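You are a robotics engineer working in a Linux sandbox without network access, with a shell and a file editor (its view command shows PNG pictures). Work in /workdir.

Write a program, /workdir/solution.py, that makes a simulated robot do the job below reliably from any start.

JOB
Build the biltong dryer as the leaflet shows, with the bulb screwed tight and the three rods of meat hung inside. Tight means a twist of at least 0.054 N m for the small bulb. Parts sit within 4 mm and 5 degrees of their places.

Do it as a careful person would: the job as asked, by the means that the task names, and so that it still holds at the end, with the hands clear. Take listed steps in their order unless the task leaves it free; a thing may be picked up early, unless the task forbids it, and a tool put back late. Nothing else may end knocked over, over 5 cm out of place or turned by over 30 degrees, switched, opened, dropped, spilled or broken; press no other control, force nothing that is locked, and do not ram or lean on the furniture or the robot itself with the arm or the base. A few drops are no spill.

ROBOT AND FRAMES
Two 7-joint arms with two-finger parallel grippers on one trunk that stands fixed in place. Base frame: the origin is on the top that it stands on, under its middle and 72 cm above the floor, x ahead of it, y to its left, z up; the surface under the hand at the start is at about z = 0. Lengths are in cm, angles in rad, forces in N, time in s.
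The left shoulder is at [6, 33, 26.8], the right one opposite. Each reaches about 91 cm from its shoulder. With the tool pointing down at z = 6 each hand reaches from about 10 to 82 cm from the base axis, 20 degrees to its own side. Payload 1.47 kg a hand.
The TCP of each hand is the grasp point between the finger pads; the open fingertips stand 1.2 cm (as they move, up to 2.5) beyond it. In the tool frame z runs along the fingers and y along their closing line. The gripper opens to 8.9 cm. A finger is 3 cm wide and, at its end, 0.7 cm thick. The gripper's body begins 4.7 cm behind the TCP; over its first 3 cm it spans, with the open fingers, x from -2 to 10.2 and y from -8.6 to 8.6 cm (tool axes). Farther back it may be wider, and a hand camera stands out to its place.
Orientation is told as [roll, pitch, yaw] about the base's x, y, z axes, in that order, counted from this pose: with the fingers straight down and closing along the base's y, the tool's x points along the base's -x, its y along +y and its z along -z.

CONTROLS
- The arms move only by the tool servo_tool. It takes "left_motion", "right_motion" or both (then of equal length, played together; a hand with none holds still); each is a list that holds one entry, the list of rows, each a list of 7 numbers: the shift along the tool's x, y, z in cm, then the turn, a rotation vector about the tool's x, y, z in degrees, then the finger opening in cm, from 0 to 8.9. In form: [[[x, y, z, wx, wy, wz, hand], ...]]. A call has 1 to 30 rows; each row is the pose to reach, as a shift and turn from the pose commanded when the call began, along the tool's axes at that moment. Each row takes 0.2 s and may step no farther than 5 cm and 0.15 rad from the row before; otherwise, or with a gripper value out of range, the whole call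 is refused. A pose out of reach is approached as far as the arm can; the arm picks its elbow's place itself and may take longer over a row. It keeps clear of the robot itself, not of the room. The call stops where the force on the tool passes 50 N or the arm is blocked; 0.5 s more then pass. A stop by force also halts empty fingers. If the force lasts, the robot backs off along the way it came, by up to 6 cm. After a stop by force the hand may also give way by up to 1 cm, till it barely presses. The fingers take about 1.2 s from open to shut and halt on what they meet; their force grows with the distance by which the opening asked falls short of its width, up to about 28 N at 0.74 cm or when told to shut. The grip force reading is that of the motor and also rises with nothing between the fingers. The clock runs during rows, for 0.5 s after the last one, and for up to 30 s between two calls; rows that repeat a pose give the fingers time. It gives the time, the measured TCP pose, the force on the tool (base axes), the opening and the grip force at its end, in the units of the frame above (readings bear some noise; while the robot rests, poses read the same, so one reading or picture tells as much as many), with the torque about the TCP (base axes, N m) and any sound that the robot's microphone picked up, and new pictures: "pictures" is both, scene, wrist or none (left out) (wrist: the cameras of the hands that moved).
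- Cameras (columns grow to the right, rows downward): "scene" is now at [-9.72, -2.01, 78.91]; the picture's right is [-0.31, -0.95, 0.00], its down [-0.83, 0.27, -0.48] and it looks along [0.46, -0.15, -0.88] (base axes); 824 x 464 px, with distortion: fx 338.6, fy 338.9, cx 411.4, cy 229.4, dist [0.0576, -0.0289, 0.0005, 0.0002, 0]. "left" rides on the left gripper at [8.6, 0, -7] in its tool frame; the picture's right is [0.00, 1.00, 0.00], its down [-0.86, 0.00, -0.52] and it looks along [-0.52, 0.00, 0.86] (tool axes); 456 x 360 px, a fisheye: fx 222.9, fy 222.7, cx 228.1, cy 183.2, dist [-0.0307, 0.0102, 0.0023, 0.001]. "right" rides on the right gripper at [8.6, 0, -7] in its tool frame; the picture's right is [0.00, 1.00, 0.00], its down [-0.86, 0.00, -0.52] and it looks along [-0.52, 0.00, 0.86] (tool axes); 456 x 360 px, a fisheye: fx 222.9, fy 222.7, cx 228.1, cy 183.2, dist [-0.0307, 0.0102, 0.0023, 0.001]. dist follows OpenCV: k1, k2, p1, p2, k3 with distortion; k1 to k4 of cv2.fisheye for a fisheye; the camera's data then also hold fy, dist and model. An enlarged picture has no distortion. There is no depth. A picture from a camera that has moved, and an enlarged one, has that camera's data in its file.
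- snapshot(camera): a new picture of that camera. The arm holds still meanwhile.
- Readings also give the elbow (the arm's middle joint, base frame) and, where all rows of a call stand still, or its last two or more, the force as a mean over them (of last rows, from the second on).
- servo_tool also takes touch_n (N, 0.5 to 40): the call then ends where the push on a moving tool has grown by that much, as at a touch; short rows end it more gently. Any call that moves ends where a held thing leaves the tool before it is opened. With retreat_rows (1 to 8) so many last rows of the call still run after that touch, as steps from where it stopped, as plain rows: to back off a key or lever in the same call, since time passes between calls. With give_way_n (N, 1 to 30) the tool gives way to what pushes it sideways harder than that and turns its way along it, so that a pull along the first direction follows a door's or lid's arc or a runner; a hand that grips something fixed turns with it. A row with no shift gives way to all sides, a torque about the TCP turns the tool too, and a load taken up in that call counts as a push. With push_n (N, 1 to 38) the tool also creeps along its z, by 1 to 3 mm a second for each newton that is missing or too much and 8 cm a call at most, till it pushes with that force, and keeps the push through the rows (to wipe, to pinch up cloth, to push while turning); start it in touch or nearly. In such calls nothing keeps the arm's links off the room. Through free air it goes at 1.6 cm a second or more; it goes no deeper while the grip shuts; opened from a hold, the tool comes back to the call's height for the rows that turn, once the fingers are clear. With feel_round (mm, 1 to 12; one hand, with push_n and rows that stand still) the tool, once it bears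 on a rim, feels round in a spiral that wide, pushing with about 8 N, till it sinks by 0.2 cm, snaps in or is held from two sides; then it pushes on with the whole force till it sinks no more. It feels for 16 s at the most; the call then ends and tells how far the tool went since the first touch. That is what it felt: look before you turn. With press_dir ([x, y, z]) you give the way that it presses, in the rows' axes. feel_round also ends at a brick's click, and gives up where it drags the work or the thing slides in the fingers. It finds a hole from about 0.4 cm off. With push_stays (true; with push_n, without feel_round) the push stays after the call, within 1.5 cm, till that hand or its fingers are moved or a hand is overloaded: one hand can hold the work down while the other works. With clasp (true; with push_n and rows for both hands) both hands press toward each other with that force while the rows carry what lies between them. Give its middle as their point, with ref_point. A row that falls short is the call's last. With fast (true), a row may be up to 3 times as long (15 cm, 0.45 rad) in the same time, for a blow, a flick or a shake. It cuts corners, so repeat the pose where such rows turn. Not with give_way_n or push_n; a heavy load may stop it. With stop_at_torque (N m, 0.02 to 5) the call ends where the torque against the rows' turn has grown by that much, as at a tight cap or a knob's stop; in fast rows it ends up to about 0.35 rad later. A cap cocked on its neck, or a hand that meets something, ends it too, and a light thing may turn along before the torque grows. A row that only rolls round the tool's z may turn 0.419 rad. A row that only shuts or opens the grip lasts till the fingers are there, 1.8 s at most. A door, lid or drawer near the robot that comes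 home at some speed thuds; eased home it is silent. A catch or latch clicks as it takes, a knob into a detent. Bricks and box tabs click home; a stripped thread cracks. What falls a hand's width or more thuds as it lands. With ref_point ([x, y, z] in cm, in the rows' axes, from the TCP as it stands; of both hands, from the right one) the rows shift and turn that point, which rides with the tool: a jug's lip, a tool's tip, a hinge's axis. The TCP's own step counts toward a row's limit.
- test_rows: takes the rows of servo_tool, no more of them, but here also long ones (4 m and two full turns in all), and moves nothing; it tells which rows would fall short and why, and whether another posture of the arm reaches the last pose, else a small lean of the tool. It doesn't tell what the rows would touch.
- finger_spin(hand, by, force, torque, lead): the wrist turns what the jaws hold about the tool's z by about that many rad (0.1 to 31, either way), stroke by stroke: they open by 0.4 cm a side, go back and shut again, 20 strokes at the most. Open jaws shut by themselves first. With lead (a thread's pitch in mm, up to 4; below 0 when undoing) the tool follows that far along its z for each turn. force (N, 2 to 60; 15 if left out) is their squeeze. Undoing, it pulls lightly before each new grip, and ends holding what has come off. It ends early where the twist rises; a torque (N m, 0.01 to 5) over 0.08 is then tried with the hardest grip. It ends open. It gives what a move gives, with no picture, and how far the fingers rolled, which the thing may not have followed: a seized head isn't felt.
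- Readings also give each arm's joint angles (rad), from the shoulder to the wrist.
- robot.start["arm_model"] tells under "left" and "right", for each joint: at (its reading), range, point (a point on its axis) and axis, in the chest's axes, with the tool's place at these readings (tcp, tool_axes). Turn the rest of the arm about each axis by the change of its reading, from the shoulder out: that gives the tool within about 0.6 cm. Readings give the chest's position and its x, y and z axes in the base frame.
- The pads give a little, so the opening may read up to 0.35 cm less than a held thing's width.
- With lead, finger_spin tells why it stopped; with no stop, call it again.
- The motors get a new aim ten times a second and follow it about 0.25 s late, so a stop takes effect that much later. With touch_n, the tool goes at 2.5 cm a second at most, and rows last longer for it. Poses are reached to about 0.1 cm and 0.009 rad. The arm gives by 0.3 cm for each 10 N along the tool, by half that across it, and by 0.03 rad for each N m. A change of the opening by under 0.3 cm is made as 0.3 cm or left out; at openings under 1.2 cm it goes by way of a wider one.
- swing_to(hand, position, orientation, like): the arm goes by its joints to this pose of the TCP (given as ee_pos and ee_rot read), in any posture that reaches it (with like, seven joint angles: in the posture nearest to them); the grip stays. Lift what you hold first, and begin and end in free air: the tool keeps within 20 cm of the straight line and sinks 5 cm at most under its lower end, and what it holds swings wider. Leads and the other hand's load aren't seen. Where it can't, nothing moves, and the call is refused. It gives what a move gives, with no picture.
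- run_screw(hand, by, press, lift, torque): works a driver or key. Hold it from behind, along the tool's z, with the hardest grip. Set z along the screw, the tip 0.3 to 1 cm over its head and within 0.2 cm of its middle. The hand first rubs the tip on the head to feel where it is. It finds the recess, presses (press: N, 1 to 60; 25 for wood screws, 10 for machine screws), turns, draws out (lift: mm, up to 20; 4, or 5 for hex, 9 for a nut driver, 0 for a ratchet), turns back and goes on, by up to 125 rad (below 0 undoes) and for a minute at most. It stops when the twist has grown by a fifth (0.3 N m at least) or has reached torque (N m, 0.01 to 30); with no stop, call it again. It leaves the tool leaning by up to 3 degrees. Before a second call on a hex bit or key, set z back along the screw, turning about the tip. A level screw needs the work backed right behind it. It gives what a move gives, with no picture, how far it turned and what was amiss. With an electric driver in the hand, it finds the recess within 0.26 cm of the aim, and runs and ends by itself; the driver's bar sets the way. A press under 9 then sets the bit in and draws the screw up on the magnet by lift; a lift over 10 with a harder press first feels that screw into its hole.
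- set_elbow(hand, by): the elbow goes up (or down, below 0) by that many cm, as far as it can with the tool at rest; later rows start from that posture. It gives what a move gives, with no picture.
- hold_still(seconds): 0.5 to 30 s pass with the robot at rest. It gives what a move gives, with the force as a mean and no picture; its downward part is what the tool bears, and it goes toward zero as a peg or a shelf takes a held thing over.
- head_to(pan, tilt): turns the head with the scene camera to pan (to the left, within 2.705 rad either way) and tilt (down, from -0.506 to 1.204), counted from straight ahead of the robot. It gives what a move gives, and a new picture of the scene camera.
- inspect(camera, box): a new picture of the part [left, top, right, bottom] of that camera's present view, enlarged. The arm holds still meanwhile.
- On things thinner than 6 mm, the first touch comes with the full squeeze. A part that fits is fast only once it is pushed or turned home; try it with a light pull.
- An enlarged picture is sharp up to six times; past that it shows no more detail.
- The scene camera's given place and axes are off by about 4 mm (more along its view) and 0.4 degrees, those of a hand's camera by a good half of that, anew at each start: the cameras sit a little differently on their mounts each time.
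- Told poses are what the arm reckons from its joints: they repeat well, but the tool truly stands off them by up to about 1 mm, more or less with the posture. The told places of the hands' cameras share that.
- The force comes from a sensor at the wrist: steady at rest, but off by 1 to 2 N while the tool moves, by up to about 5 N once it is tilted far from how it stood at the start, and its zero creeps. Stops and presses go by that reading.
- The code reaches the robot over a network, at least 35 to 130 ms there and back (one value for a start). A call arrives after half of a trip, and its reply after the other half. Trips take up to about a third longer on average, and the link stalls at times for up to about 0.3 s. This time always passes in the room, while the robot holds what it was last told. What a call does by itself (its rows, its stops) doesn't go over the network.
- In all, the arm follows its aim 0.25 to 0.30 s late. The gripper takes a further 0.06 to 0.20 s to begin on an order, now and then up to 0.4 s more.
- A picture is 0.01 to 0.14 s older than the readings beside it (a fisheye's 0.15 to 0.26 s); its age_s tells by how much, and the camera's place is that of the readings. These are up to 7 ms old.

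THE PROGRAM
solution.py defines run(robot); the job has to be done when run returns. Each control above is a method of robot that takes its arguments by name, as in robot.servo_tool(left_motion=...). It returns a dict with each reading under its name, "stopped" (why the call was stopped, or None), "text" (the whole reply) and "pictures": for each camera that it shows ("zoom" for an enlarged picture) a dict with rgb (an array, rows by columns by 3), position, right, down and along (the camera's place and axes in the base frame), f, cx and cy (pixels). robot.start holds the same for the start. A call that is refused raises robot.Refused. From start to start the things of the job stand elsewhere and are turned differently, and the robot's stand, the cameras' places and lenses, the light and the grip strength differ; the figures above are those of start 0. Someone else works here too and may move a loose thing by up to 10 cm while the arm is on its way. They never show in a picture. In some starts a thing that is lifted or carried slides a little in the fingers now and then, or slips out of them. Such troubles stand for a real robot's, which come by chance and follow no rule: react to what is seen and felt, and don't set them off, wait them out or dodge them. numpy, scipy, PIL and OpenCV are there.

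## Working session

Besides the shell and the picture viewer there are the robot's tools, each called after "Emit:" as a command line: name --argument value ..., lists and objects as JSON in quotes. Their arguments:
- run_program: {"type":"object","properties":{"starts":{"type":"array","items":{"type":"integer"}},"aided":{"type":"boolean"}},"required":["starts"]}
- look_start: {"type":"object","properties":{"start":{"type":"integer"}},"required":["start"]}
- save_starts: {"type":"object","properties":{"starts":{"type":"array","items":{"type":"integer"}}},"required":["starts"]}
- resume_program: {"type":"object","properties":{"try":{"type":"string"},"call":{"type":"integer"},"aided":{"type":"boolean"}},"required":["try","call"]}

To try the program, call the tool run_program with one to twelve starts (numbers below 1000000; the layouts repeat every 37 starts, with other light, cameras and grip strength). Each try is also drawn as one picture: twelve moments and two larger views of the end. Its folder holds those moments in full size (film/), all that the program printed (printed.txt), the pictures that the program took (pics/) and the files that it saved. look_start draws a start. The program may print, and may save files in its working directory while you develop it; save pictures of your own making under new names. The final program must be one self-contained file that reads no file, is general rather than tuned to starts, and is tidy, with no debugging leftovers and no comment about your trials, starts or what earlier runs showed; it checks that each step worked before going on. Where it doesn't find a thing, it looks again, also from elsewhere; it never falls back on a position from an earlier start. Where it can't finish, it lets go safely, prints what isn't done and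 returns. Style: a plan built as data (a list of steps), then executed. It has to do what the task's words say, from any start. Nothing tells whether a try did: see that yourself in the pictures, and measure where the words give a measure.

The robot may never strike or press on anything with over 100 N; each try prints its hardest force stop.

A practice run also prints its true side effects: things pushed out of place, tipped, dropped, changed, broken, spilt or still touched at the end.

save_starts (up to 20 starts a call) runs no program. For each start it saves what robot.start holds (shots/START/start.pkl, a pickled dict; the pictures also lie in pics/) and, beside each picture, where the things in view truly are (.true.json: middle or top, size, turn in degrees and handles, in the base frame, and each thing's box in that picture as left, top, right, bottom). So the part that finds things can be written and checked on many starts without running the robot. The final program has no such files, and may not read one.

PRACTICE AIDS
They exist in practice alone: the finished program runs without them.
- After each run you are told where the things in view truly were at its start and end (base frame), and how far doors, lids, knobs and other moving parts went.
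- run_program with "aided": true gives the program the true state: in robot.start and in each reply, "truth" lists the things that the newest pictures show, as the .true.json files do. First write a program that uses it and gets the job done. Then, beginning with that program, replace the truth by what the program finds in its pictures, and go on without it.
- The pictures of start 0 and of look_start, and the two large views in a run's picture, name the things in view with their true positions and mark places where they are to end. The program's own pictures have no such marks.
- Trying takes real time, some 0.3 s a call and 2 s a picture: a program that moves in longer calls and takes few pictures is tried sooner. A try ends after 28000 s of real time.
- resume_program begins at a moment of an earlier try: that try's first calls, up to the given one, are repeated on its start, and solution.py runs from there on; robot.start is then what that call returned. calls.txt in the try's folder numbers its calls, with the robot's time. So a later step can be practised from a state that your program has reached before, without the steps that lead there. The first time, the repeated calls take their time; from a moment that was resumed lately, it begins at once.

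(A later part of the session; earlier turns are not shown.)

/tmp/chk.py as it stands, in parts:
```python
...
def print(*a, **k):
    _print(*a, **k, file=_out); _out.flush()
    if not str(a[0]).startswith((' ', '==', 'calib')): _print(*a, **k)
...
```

Emit:
run_program --starts '[60,61,62,63,64,65,66,67,68,69,70,71]'

```text
start 60: the program ran to its end; ended at 958 s after 556 calls; force stops 0; side effects: none; picture: runs/037_start60/film.png
truly, at the start (base frame, cm): dryer base middle [31.1, -3.5, 2.2], turned -90.0 degrees; bulb guard middle [59.5, 31.7, 3.3], turned 101.0 degrees; drip dish middle [27.1, 48.8, 1.8], turned -27.0 degrees; end board middle [48.1, 33.0, 8.1], turned -180.0 degrees; window pane middle [39.5, 33.0, 7.4], turned -90.0 degrees; drip dish middle [17.9, 38.0, 1.7], turned 91.0 degrees; end board middle [52.7, 33.0, 8.1], turned -180.0 degrees; window pane middle [43.7, 33.0, 7.4], turned -90.0 degrees; rod of biltong middle [43.7, -43.2, 8.6], turned -96.0 degrees; rod of biltong middle [47.8, -43.6, 8.6], turned -96.0 degrees; rod of biltong middle [52.0, -44.0, 8.6], turned -96.0 degrees; dryer lid middle [25.7, -46.7, 2.2], turned 95.0 degrees; round fan middle [23.0, 25.2, 2.2], turned 155.0 degrees; small bulb middle [34.1, 29.0, 3.3], turned -90.0 degrees; biltong dryer leaflet middle [53.6, -3.8, 13.3], turned -88.0 degrees; panel rack middle [38.5, 33.0, 1.6], turned -90.0 degrees
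truly, at the end (base frame, cm): dryer base middle [31.1, -3.5, 2.2], turned -92.0 degrees; bulb guard middle [31.2, -3.4, 5.7], turned 39.0 degrees; drip dish middle [31.4, 3.4, 2.3], turned -92.0 degrees; end board middle [30.9, -15.0, 8.4], turned 88.0 degrees; drip dish middle [31.1, -10.3, 2.3], turned -92.0 degrees; end board middle [31.5, 8.0, 8.4], turned -91.0 degrees; window pane middle [25.6, -3.4, 9.1], turned -91.0 degrees; rod of biltong middle [28.0, -3.3, 10.2], turned 88.0 degrees; dryer lid middle [31.3, -3.5, 16.6], turned -91.0 degrees; round fan middle [31.3, -3.5, 18.3], turned 139.0 degrees; rod stand middle [38.6, -42.7, 7.1], turned -96.0 degrees; panel rack middle [38.5, 33.0, 1.6], turned -90.0 degrees
set the right dish in its pocket: the dish does not go in
The dryer is built.

start 61: the program ran to its end; ended at 833 s after 460 calls; force stops 0; side effects: none; picture: runs/037_start61/film.png
truly, at the start (base frame, cm): dryer base middle [31.0, -3.5, 2.2], turned -90.0 degrees; bulb guard middle [38.4, 49.4, 3.3], turned -17.0 degrees; drip dish middle [19.9, 44.5, 1.8], turned 63.0 degrees; end board middle [48.1, 33.0, 8.1], turned 180.0 degrees; window pane middle [39.5, 33.0, 7.4], turned -90.0 degrees; drip dish middle [24.3, 33.9, 2.0], turned -78.0 degrees; end board middle [52.7, 33.0, 8.1], turned 180.0 degrees; window pane middle [43.7, 33.0, 7.4], turned -90.0 degrees; rod of biltong middle [43.5, -40.0, 8.6], turned -90.0 degrees; rod of biltong middle [47.7, -40.0, 8.6], turned -90.0 degrees; rod of biltong middle [51.9, -40.0, 8.6], turned -90.0 degrees; dryer lid middle [25.2, -48.1, 2.2], turned -96.0 degrees; round fan middle [25.5, 26.0, 2.2], turned -90.0 degrees; small bulb middle [34.1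, 29.0, 3.3], turned -90.0 degrees; panel rack middle [38.5, 33.0, 1.6], turned -90.0 degrees; biltong dryer leaflet middle [54.6, -3.7, 13.3], turned -90.0 degrees
truly, at the end (base frame, cm): dryer base middle [31.0, -3.5, 2.2], turned -90.0 degrees; bulb guard middle [31.2, -3.5, 5.7], turned -92.0 degrees; drip dish middle [31.2, -10.4, 2.3], turned -90.0 degrees; end board middle [31.1, -15.0, 8.4], turned 90.0 degrees; drip dish middle [31.2, 3.2, 2.3], turned -90.0 degrees; end board middle [31.2, 7.9, 8.4], turned -90.0 degrees; window pane middle [25.7, -3.5, 9.1], turned -90.0 degrees; rod of biltong middle [28.0, -3.5, 10.2], turned 90.0 degrees; dryer lid middle [31.3, -3.7, 16.6], turned -90.0 degrees; round fan middle [31.3, -3.7, 18.3], turned -120.0 degrees; rod stand middle [38.4, -40.0, 7.1], turned -90.0 degrees; panel rack middle [38.5, 33.0, 1.6], turned -90.0 degrees
The dryer is built.

start 62: the program ran to its end; ended at 815 s after 429 calls; force stops 0; side effects: none; picture: runs/037_start62/film.png
truly, at the start (base frame, cm): dryer base middle [31.1, -3.5, 2.2], turned -90.0 degrees; bulb guard middle [63.1, 24.4, 3.3], turned 146.0 degrees; drip dish middle [24.3, 45.9, 2.0], turned 16.0 degrees; end board middle [48.1, 33.0, 8.1], turned 180.0 degrees; window pane middle [39.5, 33.0, 7.4], turned -90.0 degrees; drip dish middle [33.4, 47.8, 1.9], turned 180.0 degrees; end board middle [52.7, 33.0, 8.1], turned 180.0 degrees; window pane middle [43.7, 33.0, 7.4], turned -90.0 degrees; rod of biltong middle [45.6, -42.4, 8.6], turned -96.0 degrees; rod of biltong middle [49.7, -42.9, 8.6], turned -96.0 degrees; rod of biltong middle [53.9, -43.3, 8.6], turned -96.0 degrees; dryer lid middle [26.3, -47.9, 2.2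], turned -97.0 degrees; round fan middle [17.5, 24.8, 1.5], turned -76.0 degrees; small bulb middle [34.1, 29.0, 3.3], turned -90.0 degrees; panel rack middle [38.5, 33.0, 1.6], turned -90.0 degrees; biltong dryer leaflet middle [53.5, -3.5, 13.3], turned -90.0 degrees
truly, at the end (base frame, cm): dryer base middle [31.0, -3.4, 2.2], turned -90.0 degrees; bulb guard middle [31.2, -3.4, 5.7], turned 101.0 degrees; drip dish middle [31.3, 3.3, 2.3], turned -90.0 degrees; end board middle [31.2, -14.9, 8.4], turned 90.0 degrees; drip dish middle [31.1, -10.3, 2.3], turned -90.0 degrees; end board middle [31.3, 8.1, 8.4], turned -90.0 degrees; window pane middle [25.7, -3.5, 9.1], turned -90.0 degrees; rod of biltong middle [28.1, -3.4, 10.2], turned 90.0 degrees; dryer lid middle [31.3, -3.4, 16.6], turned -90.0 degrees; round fan middle [31.3, -3.4, 18.3], turned -91.0 degrees; rod stand middle [40.4, -41.9, 7.1], turned -96.0 degrees; panel rack middle [38.4, 33.0, 1.6], turned -90.0 degrees
The dryer is built.

start 63: the program ran to its end; ended at 877 s after 463 calls; force stops 0; side effects: none; picture: runs/037_start63/film.png
truly, at the start (base frame, cm): dryer base middle [26.0, -8.5, 2.2], turned -90.0 degrees; bulb guard middle [28.3, 17.0, 4.0], turned -90.0 degrees; drip dish middle [22.4, 42.9, 1.9], turned -139.0 degrees; end board middle [43.1, 28.0, 8.1], turned 180.0 degrees; window pane middle [34.5, 28.0, 7.4], turned -90.0 degrees; drip dish middle [22.3, 30.0, 2.0], turned -90.0 degrees; end board middle [47.7, 28.0, 8.1], turned 180.0 degrees; window pane middle [38.7, 28.0, 7.4], turned -90.0 degrees; rod of biltong middle [38.5, -45.0, 8.6], turned -90.0 degrees; rod of biltong middle [42.7, -45.0, 8.6], turned -90.0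 degrees; rod of biltong middle [46.9, -45.0, 8.6], turned -90.0 degrees; dryer lid middle [28.0, -54.0, 2.3], turned -86.0 degrees; round fan middle [3.7, 21.8, 1.5], turned 158.0 degrees; small bulb middle [29.1, 24.0, 3.3], turned -90.0 degrees; biltong dryer leaflet middle [48.2, -8.6, 13.3], turned -90.0 degrees; panel rack middle [33.5, 28.0, 1.6], turned -90.0 degrees
truly, at the end (base frame, cm): dryer base middle [26.0, -8.3, 2.2], turned -92.0 degrees; bulb guard middle [26.2, -8.3, 5.7], turned -122.0 degrees; drip dish middle [26.0, -15.2, 2.3], turned 88.0 degrees; end board middle [25.8, -19.7, 8.4], turned 88.0 degrees; drip dish middle [26.5, -1.5, 2.3], turned -92.0 degrees; end board middle [26.6, 3.3, 8.4], turned -92.0 degrees; window pane middle [20.6, -8.1, 9.1], turned -92.0 degrees; rod of biltong middle [23.0, -8.1, 10.2], turned 88.0 degrees; dryer lid middle [26.3, -8.3, 16.6], turned 88.0 degrees; round fan middle [26.3, -8.2, 18.3], turned -159.0 degrees; rod stand middle [33.3, -45.0, 7.1], turned -90.0 degrees; panel rack middle [33.4, 28.0, 1.6], turned -90.0 degrees
set the guard over the bulb: the guard was not where it had been
The dryer is built.

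start 64: the program ran to its end; ended at 838 s after 437 calls; force stops 0; side effects: none; picture: runs/037_start64/film.png
truly, at the start (base frame, cm): dryer base middle [31.0, -3.5, 2.2], turned -90.0 degrees; bulb guard middle [34.7, 42.0, 4.0], turned 0.0 degrees; drip dish middle [22.3, 48.5, 1.9], turned 66.0 degrees; end board middle [48.0, 34.3, 8.1], turned -178.0 degrees; window pane middle [39.4, 34.1, 7.4], turned -88.0 degrees; drip dish middle [24.5, 38.3, 2.0], turned 79.0 degrees; end board middle [52.5, 34.5, 8.1], turned -178.0 degrees; window pane middle [43.6, 34.2, 7.4], turned -88.0 degrees; rod of biltong middle [46.0, -41.6, 8.6], turned -91.0 degrees; rod of biltong middle [50.2, -41.7, 8.6], turned -91.0 degrees; rod of biltong middle [54.4, -41.8, 8.6], turned -91.0 degrees; dryer lid middle [28.4, -46.7, 2.3], turned 125.0 degrees; round fan middle [23.7, 28.8, 2.2], turned -47.0 degrees; small bulb middle [34.1, 29.9, 3.3], turned -88.0 degrees; panel rack middle [38.4, 34.1, 1.6], turned -88.0 degrees; biltong dryer leaflet middle [54.8, -3.0, 13.3], turned -89.0 degrees
truly, at the end (base frame, cm): dryer base middle [31.0, -3.4, 2.2], turned -91.0 degrees; bulb guard middle [31.1, -3.4, 5.7], turned -106.0 degrees; drip dish middle [31.0, -10.3, 2.3], turned -91.0 degrees; end board middle [30.9, -14.9, 8.4], turned 89.0 degrees; drip dish middle [31.3, 3.3, 2.3], turned 89.0 degrees; end board middle [31.3, 8.0, 8.4], turned -91.0 degrees; window pane middle [25.6, -3.4, 9.1], turned -91.0 degrees; rod of biltong middle [27.9, -3.4, 10.2], turned 89.0 degrees; dryer lid middle [31.1, -3.5, 16.6], turned -91.0 degrees; round fan middle [31.1, -3.5, 18.3], turned -63.0 degrees; rod stand middle [40.9, -41.5, 7.1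], turned -91.0 degrees; panel rack middle [38.3, 34.1, 1.6], turned -88.0 degrees
The dryer is built.

start 65: the program ran to its end; ended at 837 s after 458 calls; force stops 0; side effects: none; picture: runs/037_start65/film.png
truly, at the start (base frame, cm): dryer base middle [31.0, -13.5, 2.2], turned -90.0 degrees; bulb guard middle [35.7, 6.8, 3.7], turned 14.0 degrees; drip dish middle [30.5, 35.6, 2.0], turned 45.0 degrees; end board middle [48.1, 23.0, 8.1], turned 180.0 degrees; window pane middle [39.5, 23.0, 7.4], turned -90.0 degrees; drip dish middle [29.1, 25.6, 2.0], turned -82.0 degrees; end board middle [52.7, 23.0, 8.1], turned 180.0 degrees; window pane middle [43.7, 23.0, 7.4], turned -90.0 degrees; rod of biltong middle [49.9, -54.1, 8.6], turned -92.0 degrees; rod of biltong middle [54.1, -54.2, 8.6], turned -92.0 degrees; rod of biltong middle [58.3, -54.4, 8.6], turned -92.0 degrees; dryer lid middle [29.8, -56.5, 2.3], turned 15.0 degrees; round fan middle [17.2, 21.8, 1.5], turned -100.0 degrees; small bulb middle [34.1, 19.0, 3.3], turned -90.0 degrees; biltong dryer leaflet middle [54.9, -14.3, 13.3], turned -95.0 degrees; panel rack middle [38.5, 23.0, 1.6], turned -90.0 degrees
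truly, at the end (base frame, cm): dryer base middle [30.9, -13.4, 2.2], turned -90.0 degrees; bulb guard middle [31.1, -13.4, 5.7], turned -2.0 degrees; drip dish middle [31.1, -20.2, 2.3], turned -91.0 degrees; end board middle [31.0, -24.9, 8.4], turned 89.0 degrees; drip dish middle [31.1, -6.6, 2.3], turned -90.0 degrees; end board middle [31.1, -1.9, 8.4], turned -91.0 degrees; window pane middle [25.5, -13.4, 9.1], turned -90.0 degrees; rod of biltong middle [28.0, -13.3, 10.2], turned 89.0 degrees; dryer lid middle [31.1, -13.4, 16.6], turned 90.0 degrees; round fan middle [31.2, -13.4, 18.3], turned -116.0 degrees; panel rack middle [38.4, 23.0, 1.6], turned -90.0 degrees; rod stand middle [44.8, -53.8, 7.1], turned -92.0 degrees
set the left dish in its pocket: the dish was not where it had been
The dryer is built.

start 66: the program ran to its end; ended at 813 s after 436 calls; force stops 0; side effects: none; picture: runs/037_start66/film.png
truly, at the start (base frame, cm): dryer base middle [31.0, -13.5, 2.2], turned -90.0 degrees; bulb guard middle [35.5, 6.5, 3.3], turned 118.0 degrees; drip dish middle [20.3, 34.8, 1.8], turned -146.0 degrees; end board middle [48.1, 23.0, 8.1], turned 180.0 degrees; window pane middle [39.5, 23.0, 7.4], turned -90.0 degrees; drip dish middle [11.6, 20.7, 1.3], turned 130.0 degrees; end board middle [52.7, 23.0, 8.1], turned 180.0 degrees; window pane middle [43.7, 23.0, 7.4], turned -90.0 degrees; rod of biltong middle [44.6, -51.3, 8.6], turned -92.0 degrees; rod of biltong middle [48.8, -51.4, 8.6], turned -92.0 degrees; rod of biltong middle [53.0, -51.6, 8.6], turned -92.0 degrees; dryer lid middle [27.5, -57.4, 2.2], turned 93.0 degrees; round fan middle [28.0, 17.3, 2.2], turned 86.0 degrees; small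 bulb middle [34.1, 19.0, 3.3], turned -90.0 degrees; biltong dryer leaflet middle [53.1, -13.7, 13.3], turned -89.0 degrees; panel rack middle [38.5, 23.0, 1.6], turned -90.0 degrees
truly, at the end (base frame, cm): dryer base middle [31.0, -13.4, 2.2], turned -90.0 degrees; bulb guard middle [31.1, -13.4, 5.7], turned 103.0 degrees; drip dish middle [31.1, -20.2, 2.3], turned 89.0 degrees; end board middle [31.0, -24.9, 8.4], turned 90.0 degrees; drip dish middle [31.1, -6.7, 2.3], turned 90.0 degrees; end board middle [31.1, -1.9, 8.4], turned -90.0 degrees; window pane middle [25.6, -13.3, 9.1], turned -90.0 degrees; rod of biltong middle [28.1, -13.3, 10.2], turned 90.0 degrees; dryer lid middle [31.1, -13.5, 16.6], turned 90.0 degrees; round fan middle [31.2, -13.5, 18.3], turned 86.0 degrees; rod stand middle [39.5, -51.0, 7.1], turned -92.0 degrees; panel rack middle [38.4, 23.0, 1.6], turned -90.0 degrees
The dryer is built.

start 67: the program ran to its end; ended at 866 s after 464 calls; force stops 0; side effects: none; picture: runs/037_start67/film.png
truly, at the start (base frame, cm): dryer base middle [31.0, -3.5, 2.2], turned -90.0 degrees; bulb guard middle [32.4, 24.0, 4.0], turned -94.0 degrees; drip dish middle [29.8, 49.9, 1.8], turned 84.0 degrees; end board middle [47.9, 33.9, 8.1], turned 176.0 degrees; window pane middle [39.3, 34.5, 7.4], turned -94.0 degrees; drip dish middle [27.2, 37.3, 2.0], turned -94.0 degrees; end board middle [52.4, 33.6, 8.1], turned 176.0 degrees; window pane middle [43.5, 34.2, 7.4], turned -94.0 degrees; rod of biltong middle [48.1, -41.9, 8.6], turned -91.0 degrees; rod of biltong middle [52.3, -42.0, 8.6], turned -91.0 degrees; rod of biltong middle [56.5, -42.1, 8.6], turned -91.0 degrees; dryer lid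 middle [29.3, -47.3, 2.3], turned -151.0 degrees; round fan middle [24.8, 28.5, 2.2], turned -94.0 degrees; small bulb middle [33.6, 30.9, 3.3], turned -94.0 degrees; biltong dryer leaflet middle [53.9, -3.4, 13.3], turned -89.0 degrees; panel rack middle [38.3, 34.6, 1.6], turned -94.0 degrees
truly, at the end (base frame, cm): dryer base middle [31.0, -3.2, 2.2], turned -92.0 degrees; bulb guard middle [31.1, -3.2, 5.7], turned -129.0 degrees; drip dish middle [30.9, -10.0, 2.3], turned -92.0 degrees; end board middle [30.7, -14.7, 8.4], turned 88.0 degrees; drip dish middle [31.2, 3.5, 2.3], turned 88.0 degrees; end board middle [31.4, 8.3, 8.4], turned -92.0 degrees; window pane middle [25.5, -3.0, 9.1], turned -92.0 degrees; rod of biltong middle [27.9, -3.1, 10.2], turned 88.0 degrees; dryer lid middle [31.1, -3.2, 16.6], turned -92.0 degrees; round fan middle [31.1, -3.2, 18.3], turned -127.0 degrees; rod stand middle [43.0, -41.8, 7.1], turned -91.0 degrees; panel rack middle [38.2, 34.6, 1.6], turned -94.0 degrees
set the left dish in its pocket: the dish slipped from the fingers
put on the lid: the lid slipped from the fingers
The dryer is built.

start 68: the program ran to its end; ended at 1059 s after 574 calls; force stops 1, the hardest at 50 N; side effects: none; picture: runs/037_start68/film.png
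truly, at the start (base frame, cm): dryer base middle [31.0, -13.5, 2.2], turned -90.0 degrees; bulb guard middle [65.2, 15.6, 3.3], turned -138.0 degrees; drip dish middle [22.3, 38.7, 1.8], turned -52.0 degrees; end board middle [48.1, 23.0, 8.1], turned 180.0 degrees; window pane middle [39.5, 23.0, 7.4], turned -90.0 degrees; drip dish middle [25.7, 27.6, 2.0], turned -76.0 degrees; end board middle [52.7, 23.0, 8.1], turned 180.0 degrees; window pane middle [43.7, 23.0, 7.4], turned -90.0 degrees; rod of biltong middle [43.3, -51.2, 8.6], turned -91.0 degrees; rod of biltong middle [47.5, -51.3, 8.6], turned -91.0 degrees; rod of biltong middle [51.7, -51.4, 8.6], turned -91.0 degrees; dryer lid middle [27.7, -56.2, 2.3], turned 118.0 degrees; round fan middle [12.6, 16.9, 1.5], turned -180.0 degrees; small bulb middle [34.1, 19.0, 3.3], turned -90.0 degrees; biltong dryer leaflet middle [53.5, -13.5, 13.3], turned -90.0 degrees; panel rack middle [38.5, 23.0, 1.6], turned -90.0 degrees
truly, at the end (base frame, cm): dryer base middle [31.0, -13.5, 2.2], turned -90.0 degrees; bulb guard middle [31.2, -13.4, 5.7], turned 177.0 degrees; drip dish middle [31.2, -20.2, 2.3], turned -90.0 degrees; end board middle [31.2, -25.6, 8.5], turned 90.0 degrees; window pane middle [37.0, -13.1, 9.0], turned -96.0 degrees; drip dish middle [31.3, -6.6, 2.3], turned -90.0 degrees; end board middle [32.6, -1.7, 9.2], turned -90.0 degrees; window pane middle [23.1, -39.3, 2.6], turned 48.0 degrees; rod of biltong middle [43.3, -51.2, 8.6], turned -91.0 degrees; rod of biltong middle [47.5, -51.3, 8.6], turned -91.0 degrees; rod of biltong middle [51.7, -51.4, 8.6], turned -91.0 degrees; dryer lid middle [27.7, -56.2, 2.3], turned 118.0 degrees; round fan middle [12.6, 16.9, 1.5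], turned -180.0 degrees; rod stand middle [38.3, -51.1, 7.1], turned -91.0 degrees; panel rack middle [38.5, 23.0, 1.6], turned -90.0 degrees
slide the near pane down its grooves: the pane does not sit in its place
slide the near pane down its grooves: the pane does not go in
slide the near pane down its grooves: the pane slipped from the fingers
slide the near pane down its grooves: the pane was not where it had been
slide the near pane down its grooves: neither hand can take the pane to its place
slide the near pane down its grooves: neither hand can take the pane to its place
slide the near pane down its grooves: the pane was not where it had been
slide the near pane down its grooves: the pane was not where it had been
Stopped: too many attempts have failed. Not done: slide the near pane down its grooves; hang the far rod in its notches; hang the near rod in its notches; hang the middle rod in its notches; put on the lid; set the fan in the collar.

start 69: the program ran to its end; ended at 808 s after 430 calls; force stops 0; side effects: none; picture: runs/037_start69/film.png
truly, at the start (base frame, cm): dryer base middle [31.0, -13.5, 2.2], turned -90.0 degrees; bulb guard middle [27.7, 16.5, 4.0], turned -48.0 degrees; drip dish middle [21.8, 36.9, 1.9], turned 29.0 degrees; end board middle [49.1, 24.1, 8.1], turned -179.0 degrees; window pane middle [40.5, 24.0, 7.4], turned -89.0 degrees; drip dish middle [28.3, 25.9, 2.0], turned -89.0 degrees; end board middle [53.7, 24.2, 8.1], turned -179.0 degrees; window pane middle [44.7, 24.1, 7.4], turned -89.0 degrees; rod of biltong middle [43.5, -50.0, 8.6], turned -90.0 degrees; rod of biltong middle [47.7, -50.0, 8.6], turned -90.0 degrees; rod of biltong middle [51.9, -50.0, 8.6], turned -90.0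 degrees; dryer lid middle [23.7, -57.3, 2.2], turned 65.0 degrees; round fan middle [9.5, 16.8, 1.5], turned 154.0 degrees; small bulb middle [35.1, 20.0, 3.3], turned -89.0 degrees; biltong dryer leaflet middle [53.5, -13.5, 13.3], turned -90.0 degrees; panel rack middle [39.5, 24.0, 1.6], turned -89.0 degrees
truly, at the end (base frame, cm): dryer base middle [31.0, -13.4, 2.2], turned -90.0 degrees; bulb guard middle [31.2, -13.4, 5.7], turned -78.0 degrees; drip dish middle [31.1, -20.2, 2.3], turned -90.0 degrees; end board middle [31.1, -24.9, 8.4], turned 90.0 degrees; drip dish middle [31.2, -6.6, 2.3], turned -90.0 degrees; end board middle [31.1, -1.9, 8.4], turned -90.0 degrees; window pane middle [25.6, -13.4, 9.1], turned -90.0 degrees; rod of biltong middle [28.0, -13.4, 10.2], turned 90.0 degrees; dryer lid middle [31.1, -13.4, 16.6], turned 90.0 degrees; round fan middle [31.1, -13.4, 18.3], turned -176.0 degrees; rod stand middle [38.4, -50.0, 7.1], turned -90.0 degrees; panel rack middle [39.4, 24.0, 1.6], turned -89.0 degrees
The dryer is built.

start 70: the program ran to its end; ended at 1028 s after 584 calls; force stops 0; side effects: none; picture: runs/037_start70/film.png
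truly, at the start (base frame, cm): dryer base middle [26.1, -8.5, 2.2], turned -90.0 degrees; bulb guard middle [57.1, 18.8, 3.3], turned 29.0 degrees; drip dish middle [14.7, 44.4, 1.3], turned -62.0 degrees; end board middle [43.1, 28.0, 8.1], turned -180.0 degrees; window pane middle [34.5, 28.0, 7.4], turned -90.0 degrees; drip dish middle [19.9, 31.3, 2.0], turned 134.0 degrees; end board middle [47.7, 28.0, 8.1], turned -180.0 degrees; window pane middle [38.7, 28.0, 7.4], turned -90.0 degrees; rod of biltong middle [46.1, -46.9, 8.6], turned -81.0 degrees; rod of biltong middle [50.3, -46.2, 8.6], turned -81.0 degrees; rod of biltong middle [54.4, -45.6, 8.6], turned -81.0 degrees; dryer lid middle [27.6, -51.0, 2.3], turned -178.0 degrees; round fan middle [16.5, 20.4, 2.1], turned -44.0 degrees; small bulb middle [29.1, 24.0, 3.3], turned -90.0 degrees; biltong dryer leaflet middle [48.5, -8.5, 13.3], turned -90.0 degrees; panel rack middle [33.5, 28.0, 1.6], turned -90.0 degrees
truly, at the end (base frame, cm): dryer base middle [25.9, -8.4, 2.2], turned -91.0 degrees; drip dish middle [25.9, -15.2, 2.3], turned 89.0 degrees; end board middle [25.8, -19.8, 8.4], turned 89.0 degrees; drip dish middle [26.1, -1.6, 2.3], turned -90.0 degrees; end board middle [26.1, 3.1, 8.4], turned -91.0 degrees; window pane middle [20.4, -8.3, 9.1], turned -91.0 degrees; rod of biltong middle [22.8, -8.3, 10.2], turned 89.0 degrees; dryer lid middle [26.0, -8.5, 16.6], turned -91.0 degrees; round fan middle [26.0, -8.5, 18.3], turned -57.0 degrees; panel rack middle [33.5, 28.0, 1.6], turned -90.0 degrees; rod stand middle [41.2, -47.7, 7.1], turned -81.0 degrees
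truly, parts that move: green tart box lid flap turns from 90 (shut) to 0 (open) degrees: 0 at the start, 0 to 0 on the way, 0 at the end
set the right dish in its pocket: the dish was not where it had been
set the right dish in its pocket: the dish slipped from the fingers
set the right dish in its pocket: the dish was not where it had been
put on the lid: the lid slipped from the fingers
The dryer is built.

start 71: the program ran to its end; ended at 798 s after 438 calls; force stops 0; side effects: none; picture: runs/037_start71/film.png
truly, at the start (base frame, cm): dryer base middle [31.0, -8.5, 2.2], turned -90.0 degrees; bulb guard middle [39.1, 10.2, 3.3], turned 117.0 degrees; drip dish middle [28.9, 44.2, 1.7], turned 96.0 degrees; end board middle [48.1, 28.0, 8.1], turned 180.0 degrees; window pane middle [39.5, 28.0, 7.4], turned -90.0 degrees; drip dish middle [27.3, 30.0, 2.0], turned -90.0 degrees; end board middle [52.7, 28.0, 8.1], turned 180.0 degrees; window pane middle [43.7, 28.0, 7.4], turned -90.0 degrees; rod of biltong middle [49.2, -47.6, 8.6], turned -79.0 degrees; rod of biltong middle [53.3, -46.8, 8.6], turned -79.0 degrees; rod of biltong middle [57.5, -46.0, 8.6], turned -79.0 degrees; dryer lid middle [36.2, -50.0, 2.3], turned -79.0 degrees; round fan middle [25.5, 21.0, 2.2], turned -90.0 degrees; small bulb middle [34.1, 24.0, 3.3], turned -90.0 degrees; biltong dryer leaflet middle [53.5, -8.5, 13.3], turned -90.0 degrees; panel rack middle [38.5, 28.0, 1.6], turned -90.0 degrees
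truly, at the end (base frame, cm): dryer base middle [31.0, -8.3, 2.2], turned -90.0 degrees; bulb guard middle [31.1, -8.3, 5.7], turned 82.0 degrees; drip dish middle [31.0, -15.1, 2.3], turned 90.0 degrees; end board middle [31.0, -19.8, 8.4], turned 90.0 degrees; drip dish middle [31.1, -1.5, 2.3], turned -90.0 degrees; end board middle [31.1, 3.2, 8.4], turned -90.0 degrees; window pane middle [25.5, -8.3, 9.1], turned -90.0 degrees; rod of biltong middle [27.7, -8.2, 10.2], turned 90.0 degrees; dryer lid middle [31.2, -8.2, 16.6], turned -90.0 degrees; round fan middle [31.2, -8.3, 18.3], turned -121.0 degrees; panel rack middle [38.4, 28.0, 1.6], turned -90.0 degrees; rod stand middle [44.2, -48.5, 7.1], turned -79.0 degrees
put on the lid: the lid slipped from the fingers
The dryer is built.
```

View /workdir/runs/037_start68/film.png

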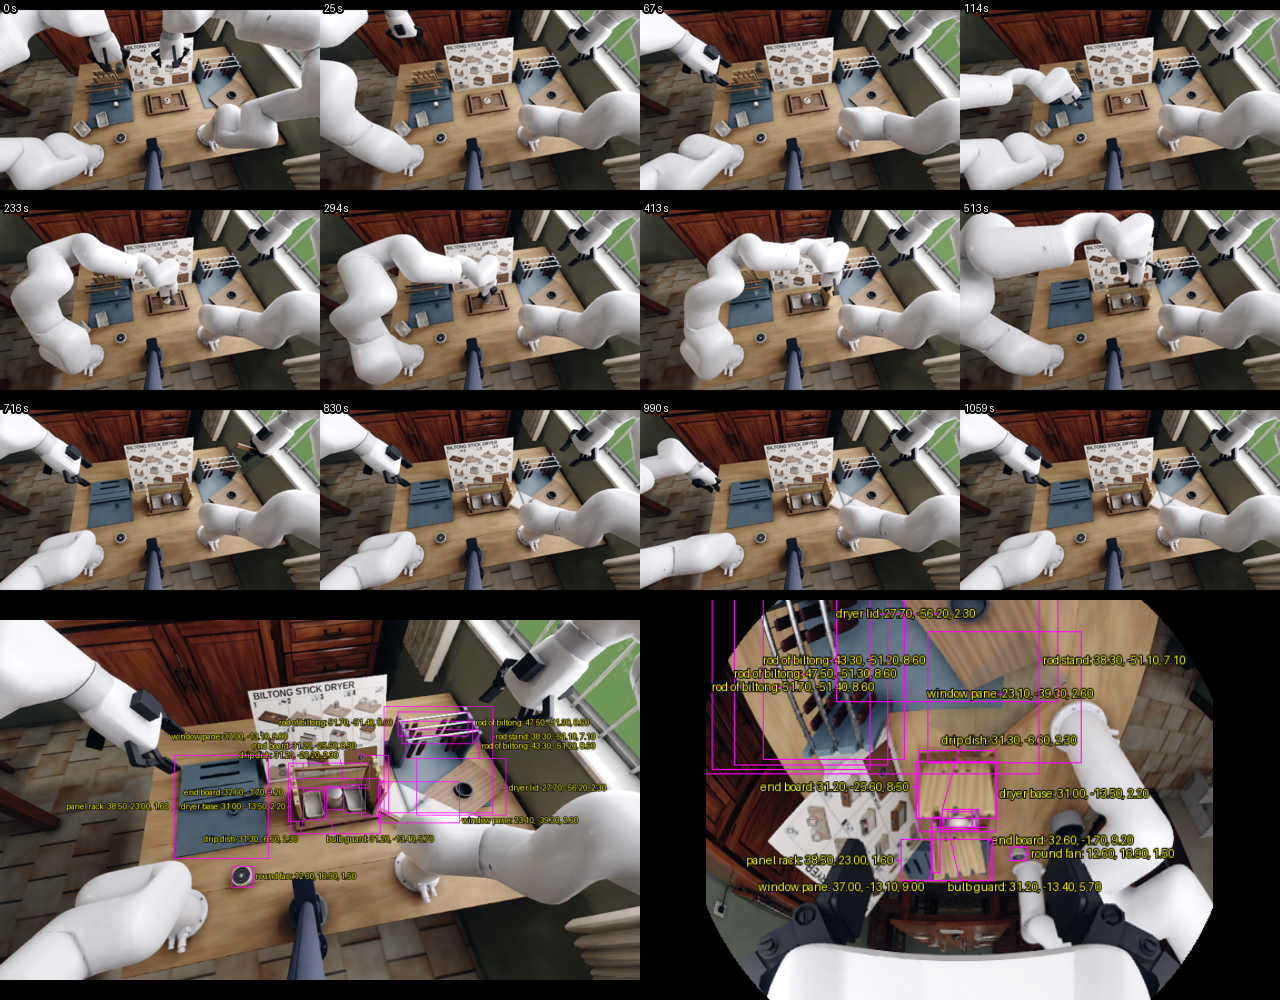

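```bash
cd /workdir && ls runs/037_start68 runs/037_start68/film; ls runs/037_start68/pics | wc -l; ls runs/037_start68/pics | grep png | tr '\n' ' '; head -c 1500 runs/037_start68/calls.txt; du -sh runs/037_start68
```

```text
runs/037_start68:
calls.txt
film
film.png
pics
printed.txt
solution.py

runs/037_start68/film:
00_0s.png
01_25s.png
02_67s.png
03_114s.png
04_233s.png
05_294s.png
06_413s.png
07_513s.png
08_716s.png
09_830s.png
10_990s.png
11_1059s.png
438
000_left.png 000_right.png 000_scene.png 001_scene.png 009_zoom.png 012_left.png 017_left.png 021_left.png 024_zoom.png 028_zoom.png 032_zoom.png 035_right.png 040_right.png 044_right.png 047_zoom.png 052_zoom.png 053_zoom.png 054_scene.png 063_zoom.png 064_zoom.png 065_left.png 068_zoom.png 071_zoom.png 075_zoom.png 076_zoom.png 077_zoom.png 106_zoom.png 107_zoom.png 108_zoom.png 116_zoom.png 117_zoom.png 119_zoom.png 123_zoom.png 127_zoom.png 128_zoom.png 129_zoom.png 132_zoom.png 134_zoom.png 135_zoom.png 141_zoom.png 142_zoom.png 143_zoom.png 150_zoom.png 151_zoom.png 153_zoom.png 156_zoom.png 161_zoom.png 162_zoom.png 163_zoom.png 169_zoom.png 170_zoom.png 171_zoom.png 179_zoom.png 180_zoom.png 182_zoom.png 185_zoom.png 190_zoom.png 191_zoom.png 192_zoom.png 198_zoom.png 199_zoom.png 200_zoom.png 206_zoom.png 207_zoom.png 208_left.png 210_zoom.png 213_zoom.png 217_zoom.png 218_zoom.png 219_zoom.png 226_zoom.png 227_zoom.png 228_zoom.png 233_zoom.png 234_zoom.png 235_left.png 237_zoom.png 240_zoom.png 245_zoom.png 246_zoom.png 247_zoom.png 253_zoom.png 254_zoom.png 255_zoom.png 260_zoom.png 261_zoom.png 262_left.png 264_zoom.png 268_zoom.png 271_zoom.png 272_zoom.png 273_zoom.png 281_zoom.png 282_zoom.png 283_zoom.png 288_zoom.png 289_zoom.png 290_left.png 292_zoom.png 295_zoom.png 300_zoom.png 301_zoom.png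 302_zoom.png 309_zoom.png 310_zoom.png 311_zoom.png 317_zoom.png 318_zoom.png 319_zoom.png 325_zoom.png 326_zoom.png 328_zoom.png 331_zoom.png 334_zoom.png 335_zoom.png 336_zoom.png 341_zoom.png 342_zoom.png 343_zoom.png 347_zoom.png 348_zoom.png 349_zoom.png 353_zoom.png 354_zoom.png 355_zoom.png 360_zoom.png 361_zoom.png 362_zoom.png 366_zoom.png 367_zoom.png 368_zoom.png 372_zoom.png 373_zoom.png 374_zoom.png 378_zoom.png 379_zoom.png 380_zoom.png 385_zoom.png 386_zoom.png 387_zoom.png 391_zoom.png 392_zoom.png 393_zoom.png 397_zoom.png 398_zoom.png 399_zoom.png 403_zoom.png 404_zoom.png 405_zoom.png 410_zoom.png 411_zoom.png 412_zoom.png 416_zoom.png 417_zoom.png 418_zoom.png 422_zoom.png 423_zoom.png 424_zoom.png 432_zoom.png 433_zoom.png 434_zoom.png 440_zoom.png 441_zoom.png 443_zoom.png 446_zoom.png 449_right.png 450_scene.png 453_right.png 456_right.png 461_right.png 466_scene.png 467_left.png 468_scene.png 472_left.png 475_left.png 480_left.png 484_scene.png 485_right.png 486_scene.png 489_right.png 492_right.png 496_right.png 499_scene.png 503_zoom.png 506_left.png 509_left.png 512_left.png 515_zoom.png 518_left.png 521_left.png 524_left.png 527_left.png 531_left.png 535_zoom.png 538_zoom.png 541_right.png 545_right.png 548_right.png 551_zoom.png 554_right.png 558_right.png 561_right.png 565_zoom.png 566_zoom.png 567_scene.png 572_zoom.png 573_zoom.png 575_zoom.png 578_zoom.png 581_left.png 582_scene.png 585_left.png 588_left.png 592_left.png 597_scene.png 602_zoom.png 603_zoom.png 605_zoom.png 608_zoom.png 1 0.1 s snapshot
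2 0.9 s test_rows
3 7.1 s servo_tool
4 10.7 s servo_tool
5 10.8 s test_rows
6 16.5 s servo_tool
7 16.5 s inspect
8 16.6 s test_rows
9 19.9 s servo_tool
10 20.0 s snapshot
11 20.1 s test_rows
12 25.2 s servo_tool
13 26.1 s set_elbow
14 26.1 s snapshot
15 26.2 s test_rows
16 30.6 s servo_tool
17 30.6 s snapshot
18 30.7 s test_rows
19 34.8 s servo_tool
20 34.9 s inspect
21 35.0 s test_rows
22 38.7 s servo_tool
23 38.8 s inspect
24 38.8 s test_rows
25 45.4 s servo_tool
26 45.5 s inspect
27 45.5 s test_rows
28 49.1 s servo_tool
29 49.1 s snapshot
30 49.2 s test_rows
31 53.6 s servo_tool
32 54.5 s set_elbow
33 54.5 s snapshot
34 54.6 s test_rows
35 59.0 s servo_tool
36 59.0 s snapshot
37 59.1 s test_rows
38 63.0 s servo_tool
39 63.1 s inspect
40 63.1 s test_rows
41 66.7 s servo_tool
42 67.8 s set_elbow
43 67.8 s inspect
44 67.9 s inspect
45 67.9 s snapshot
46 98.0 s test_rows
47 98.1 s test_rows
48 98.2 s test_rows
49 105.5 s servo_tool
50 107.9 s servo_tool
51 109.2 s set_elbow
52 109.2 s inspect
53 109.3 s inspect
54 109.4 s snapshot
55 113.6 s servo_tool
56 113.7 s inspect
57 117.0 s servo_tool
58 118.6 s servo_tool
59 118.7 s inspect
60 119.2 s test_rows
61 124.0 s servo_tool
62 124.0 s inspect
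63 124.1 s inspect
64 124.2 s inspect
65 126.8 s servo_tool
66 128.9 s servo_tool
67 130.5 s servo_tool
68 131.6 s servo_tool
69 135.4 s servo_tool
70 136.3 s set_elbow
71 137.0 s servo_tool
72 165.8 s finger_spin
73 167.1 s servo_tool
74 186.6 s finger_spin
75 187.6 s s78M	runs/037_start68
```

```bash
cd /workdir && cat dev/mont.py; P=runs/037_start68/pics; python3 dev/mont.py pics/a.png 6 0.5 $P/{271,272,273,281,282,283,300,301,302,309,310,311,317,318,319,325,326,328}_zoom.png; python3 -c "
from PIL import Image; print(Image.open('pics/a.png').size)"; sed -n 255,345p runs/037_start68/calls.txt | tr '\n' ';'
```

```text
import sys,cv2,numpy as np
# mont.py out cols scale files...
out,cols,sc=sys.argv[1],int(sys.argv[2]),float(sys.argv[3])
ims=[cv2.imread(f) for f in sys.argv[4:]]
ims=[cv2.resize(i,None,fx=sc,fy=sc,interpolation=cv2.INTER_AREA if sc<1 else cv2.INTER_CUBIC) for i in ims]
h=max(i.shape[0] for i in ims);w=max(i.shape[1] for i in ims)
rows=(len(ims)+cols-1)//cols
M=np.zeros((rows*h,cols*w,3),np.uint8)
for k,i in enumerate(ims):
    cv2.putText(i,sys.argv[4+k].split('/')[-1][:-4],(3,14),0,0.45,(0,255,255),1)
    M[k//cols*h:k//cols*h+i.shape[0],k%cols*w:k%cols*w+i.shape[1]]=i
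cv2.imwrite(out,M)
(2472, 690)
255 493.1 s test_rows;256 497.3 s servo_tool;257 497.4 s inspect;258 497.4 s inspect;259 497.5 s snapshot;260 501.4 s servo_tool;261 501.4 s inspect;262 504.9 s servo_tool;263 506.2 s servo_tool;264 506.3 s inspect;265 506.9 s test_rows;266 511.9 s servo_tool;267 512.8 s set_elbow;268 512.8 s inspect;269 512.9 s inspect;270 512.9 s inspect;271 517.2 s servo_tool;272 523.7 s servo_tool;273 530.0 s servo_tool;274 531.1 s servo_tool;275 532.5 s servo_tool;276 533.5 s servo_tool;277 533.5 s inspect;278 533.6 s inspect;279 533.6 s inspect;280 538.7 s test_rows;281 545.2 s servo_tool;282 546.0 s servo_tool;283 547.8 s servo_tool;284 547.8 s inspect;285 547.9 s inspect;286 548.0 s inspect;287 552.7 s test_rows;288 552.8 s test_rows;289 552.8 s test_rows;290 560.2 s servo_tool;291 561.0 s servo_tool;292 561.0 s inspect;293 561.1 s inspect;294 566.4 s servo_tool;295 566.5 s inspect;296 569.2 s servo_tool;297 570.6 s servo_tool;298 570.7 s inspect;299 571.2 s test_rows;300 573.8 s servo_tool;301 573.9 s inspect;302 573.9 s inspect;303 574.0 s inspect;304 580.3 s servo_tool;305 581.5 s servo_tool;306 582.3 s servo_tool;307 582.3 s inspect;308 582.4 s inspect;309 582.5 s inspect;310 588.8 s servo_tool;311 590.1 s servo_tool;312 590.9 s servo_tool;313 591.0 s inspect;314 591.0 s inspect;315 591.1 s inspect;316 597.8 s servo_tool;317 599.0 s servo_tool;318 599.8 s servo_tool;319 599.9 s inspect;320 599.9 s inspect;321 600.0 s inspect;322 607.2 s servo_tool;323 608.5 s servo_tool;324 609.5 s servo_tool;325 609.5 s inspect;326 609.6 s inspect;327 609.6 s inspect;328 616.6 s servo_tool;329 618.0 s servo_tool;330 619.0 s servo_tool;331 619.0 s inspect;332 619.1 s inspect;333 619.1 s inspect;334 626.0 s servo_tool;335 627.3 s servo_tool;336 628.3 s servo_tool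;337 628.4 s inspect;338 628.4 s inspect;339 628.5 s inspect;340 635.1 s servo_tool;341 636.5 s servo_tool;342 637.2 s servo_tool;343 637.3 s inspect;344 637.3 s inspect;345 637.4 s inspect;
```

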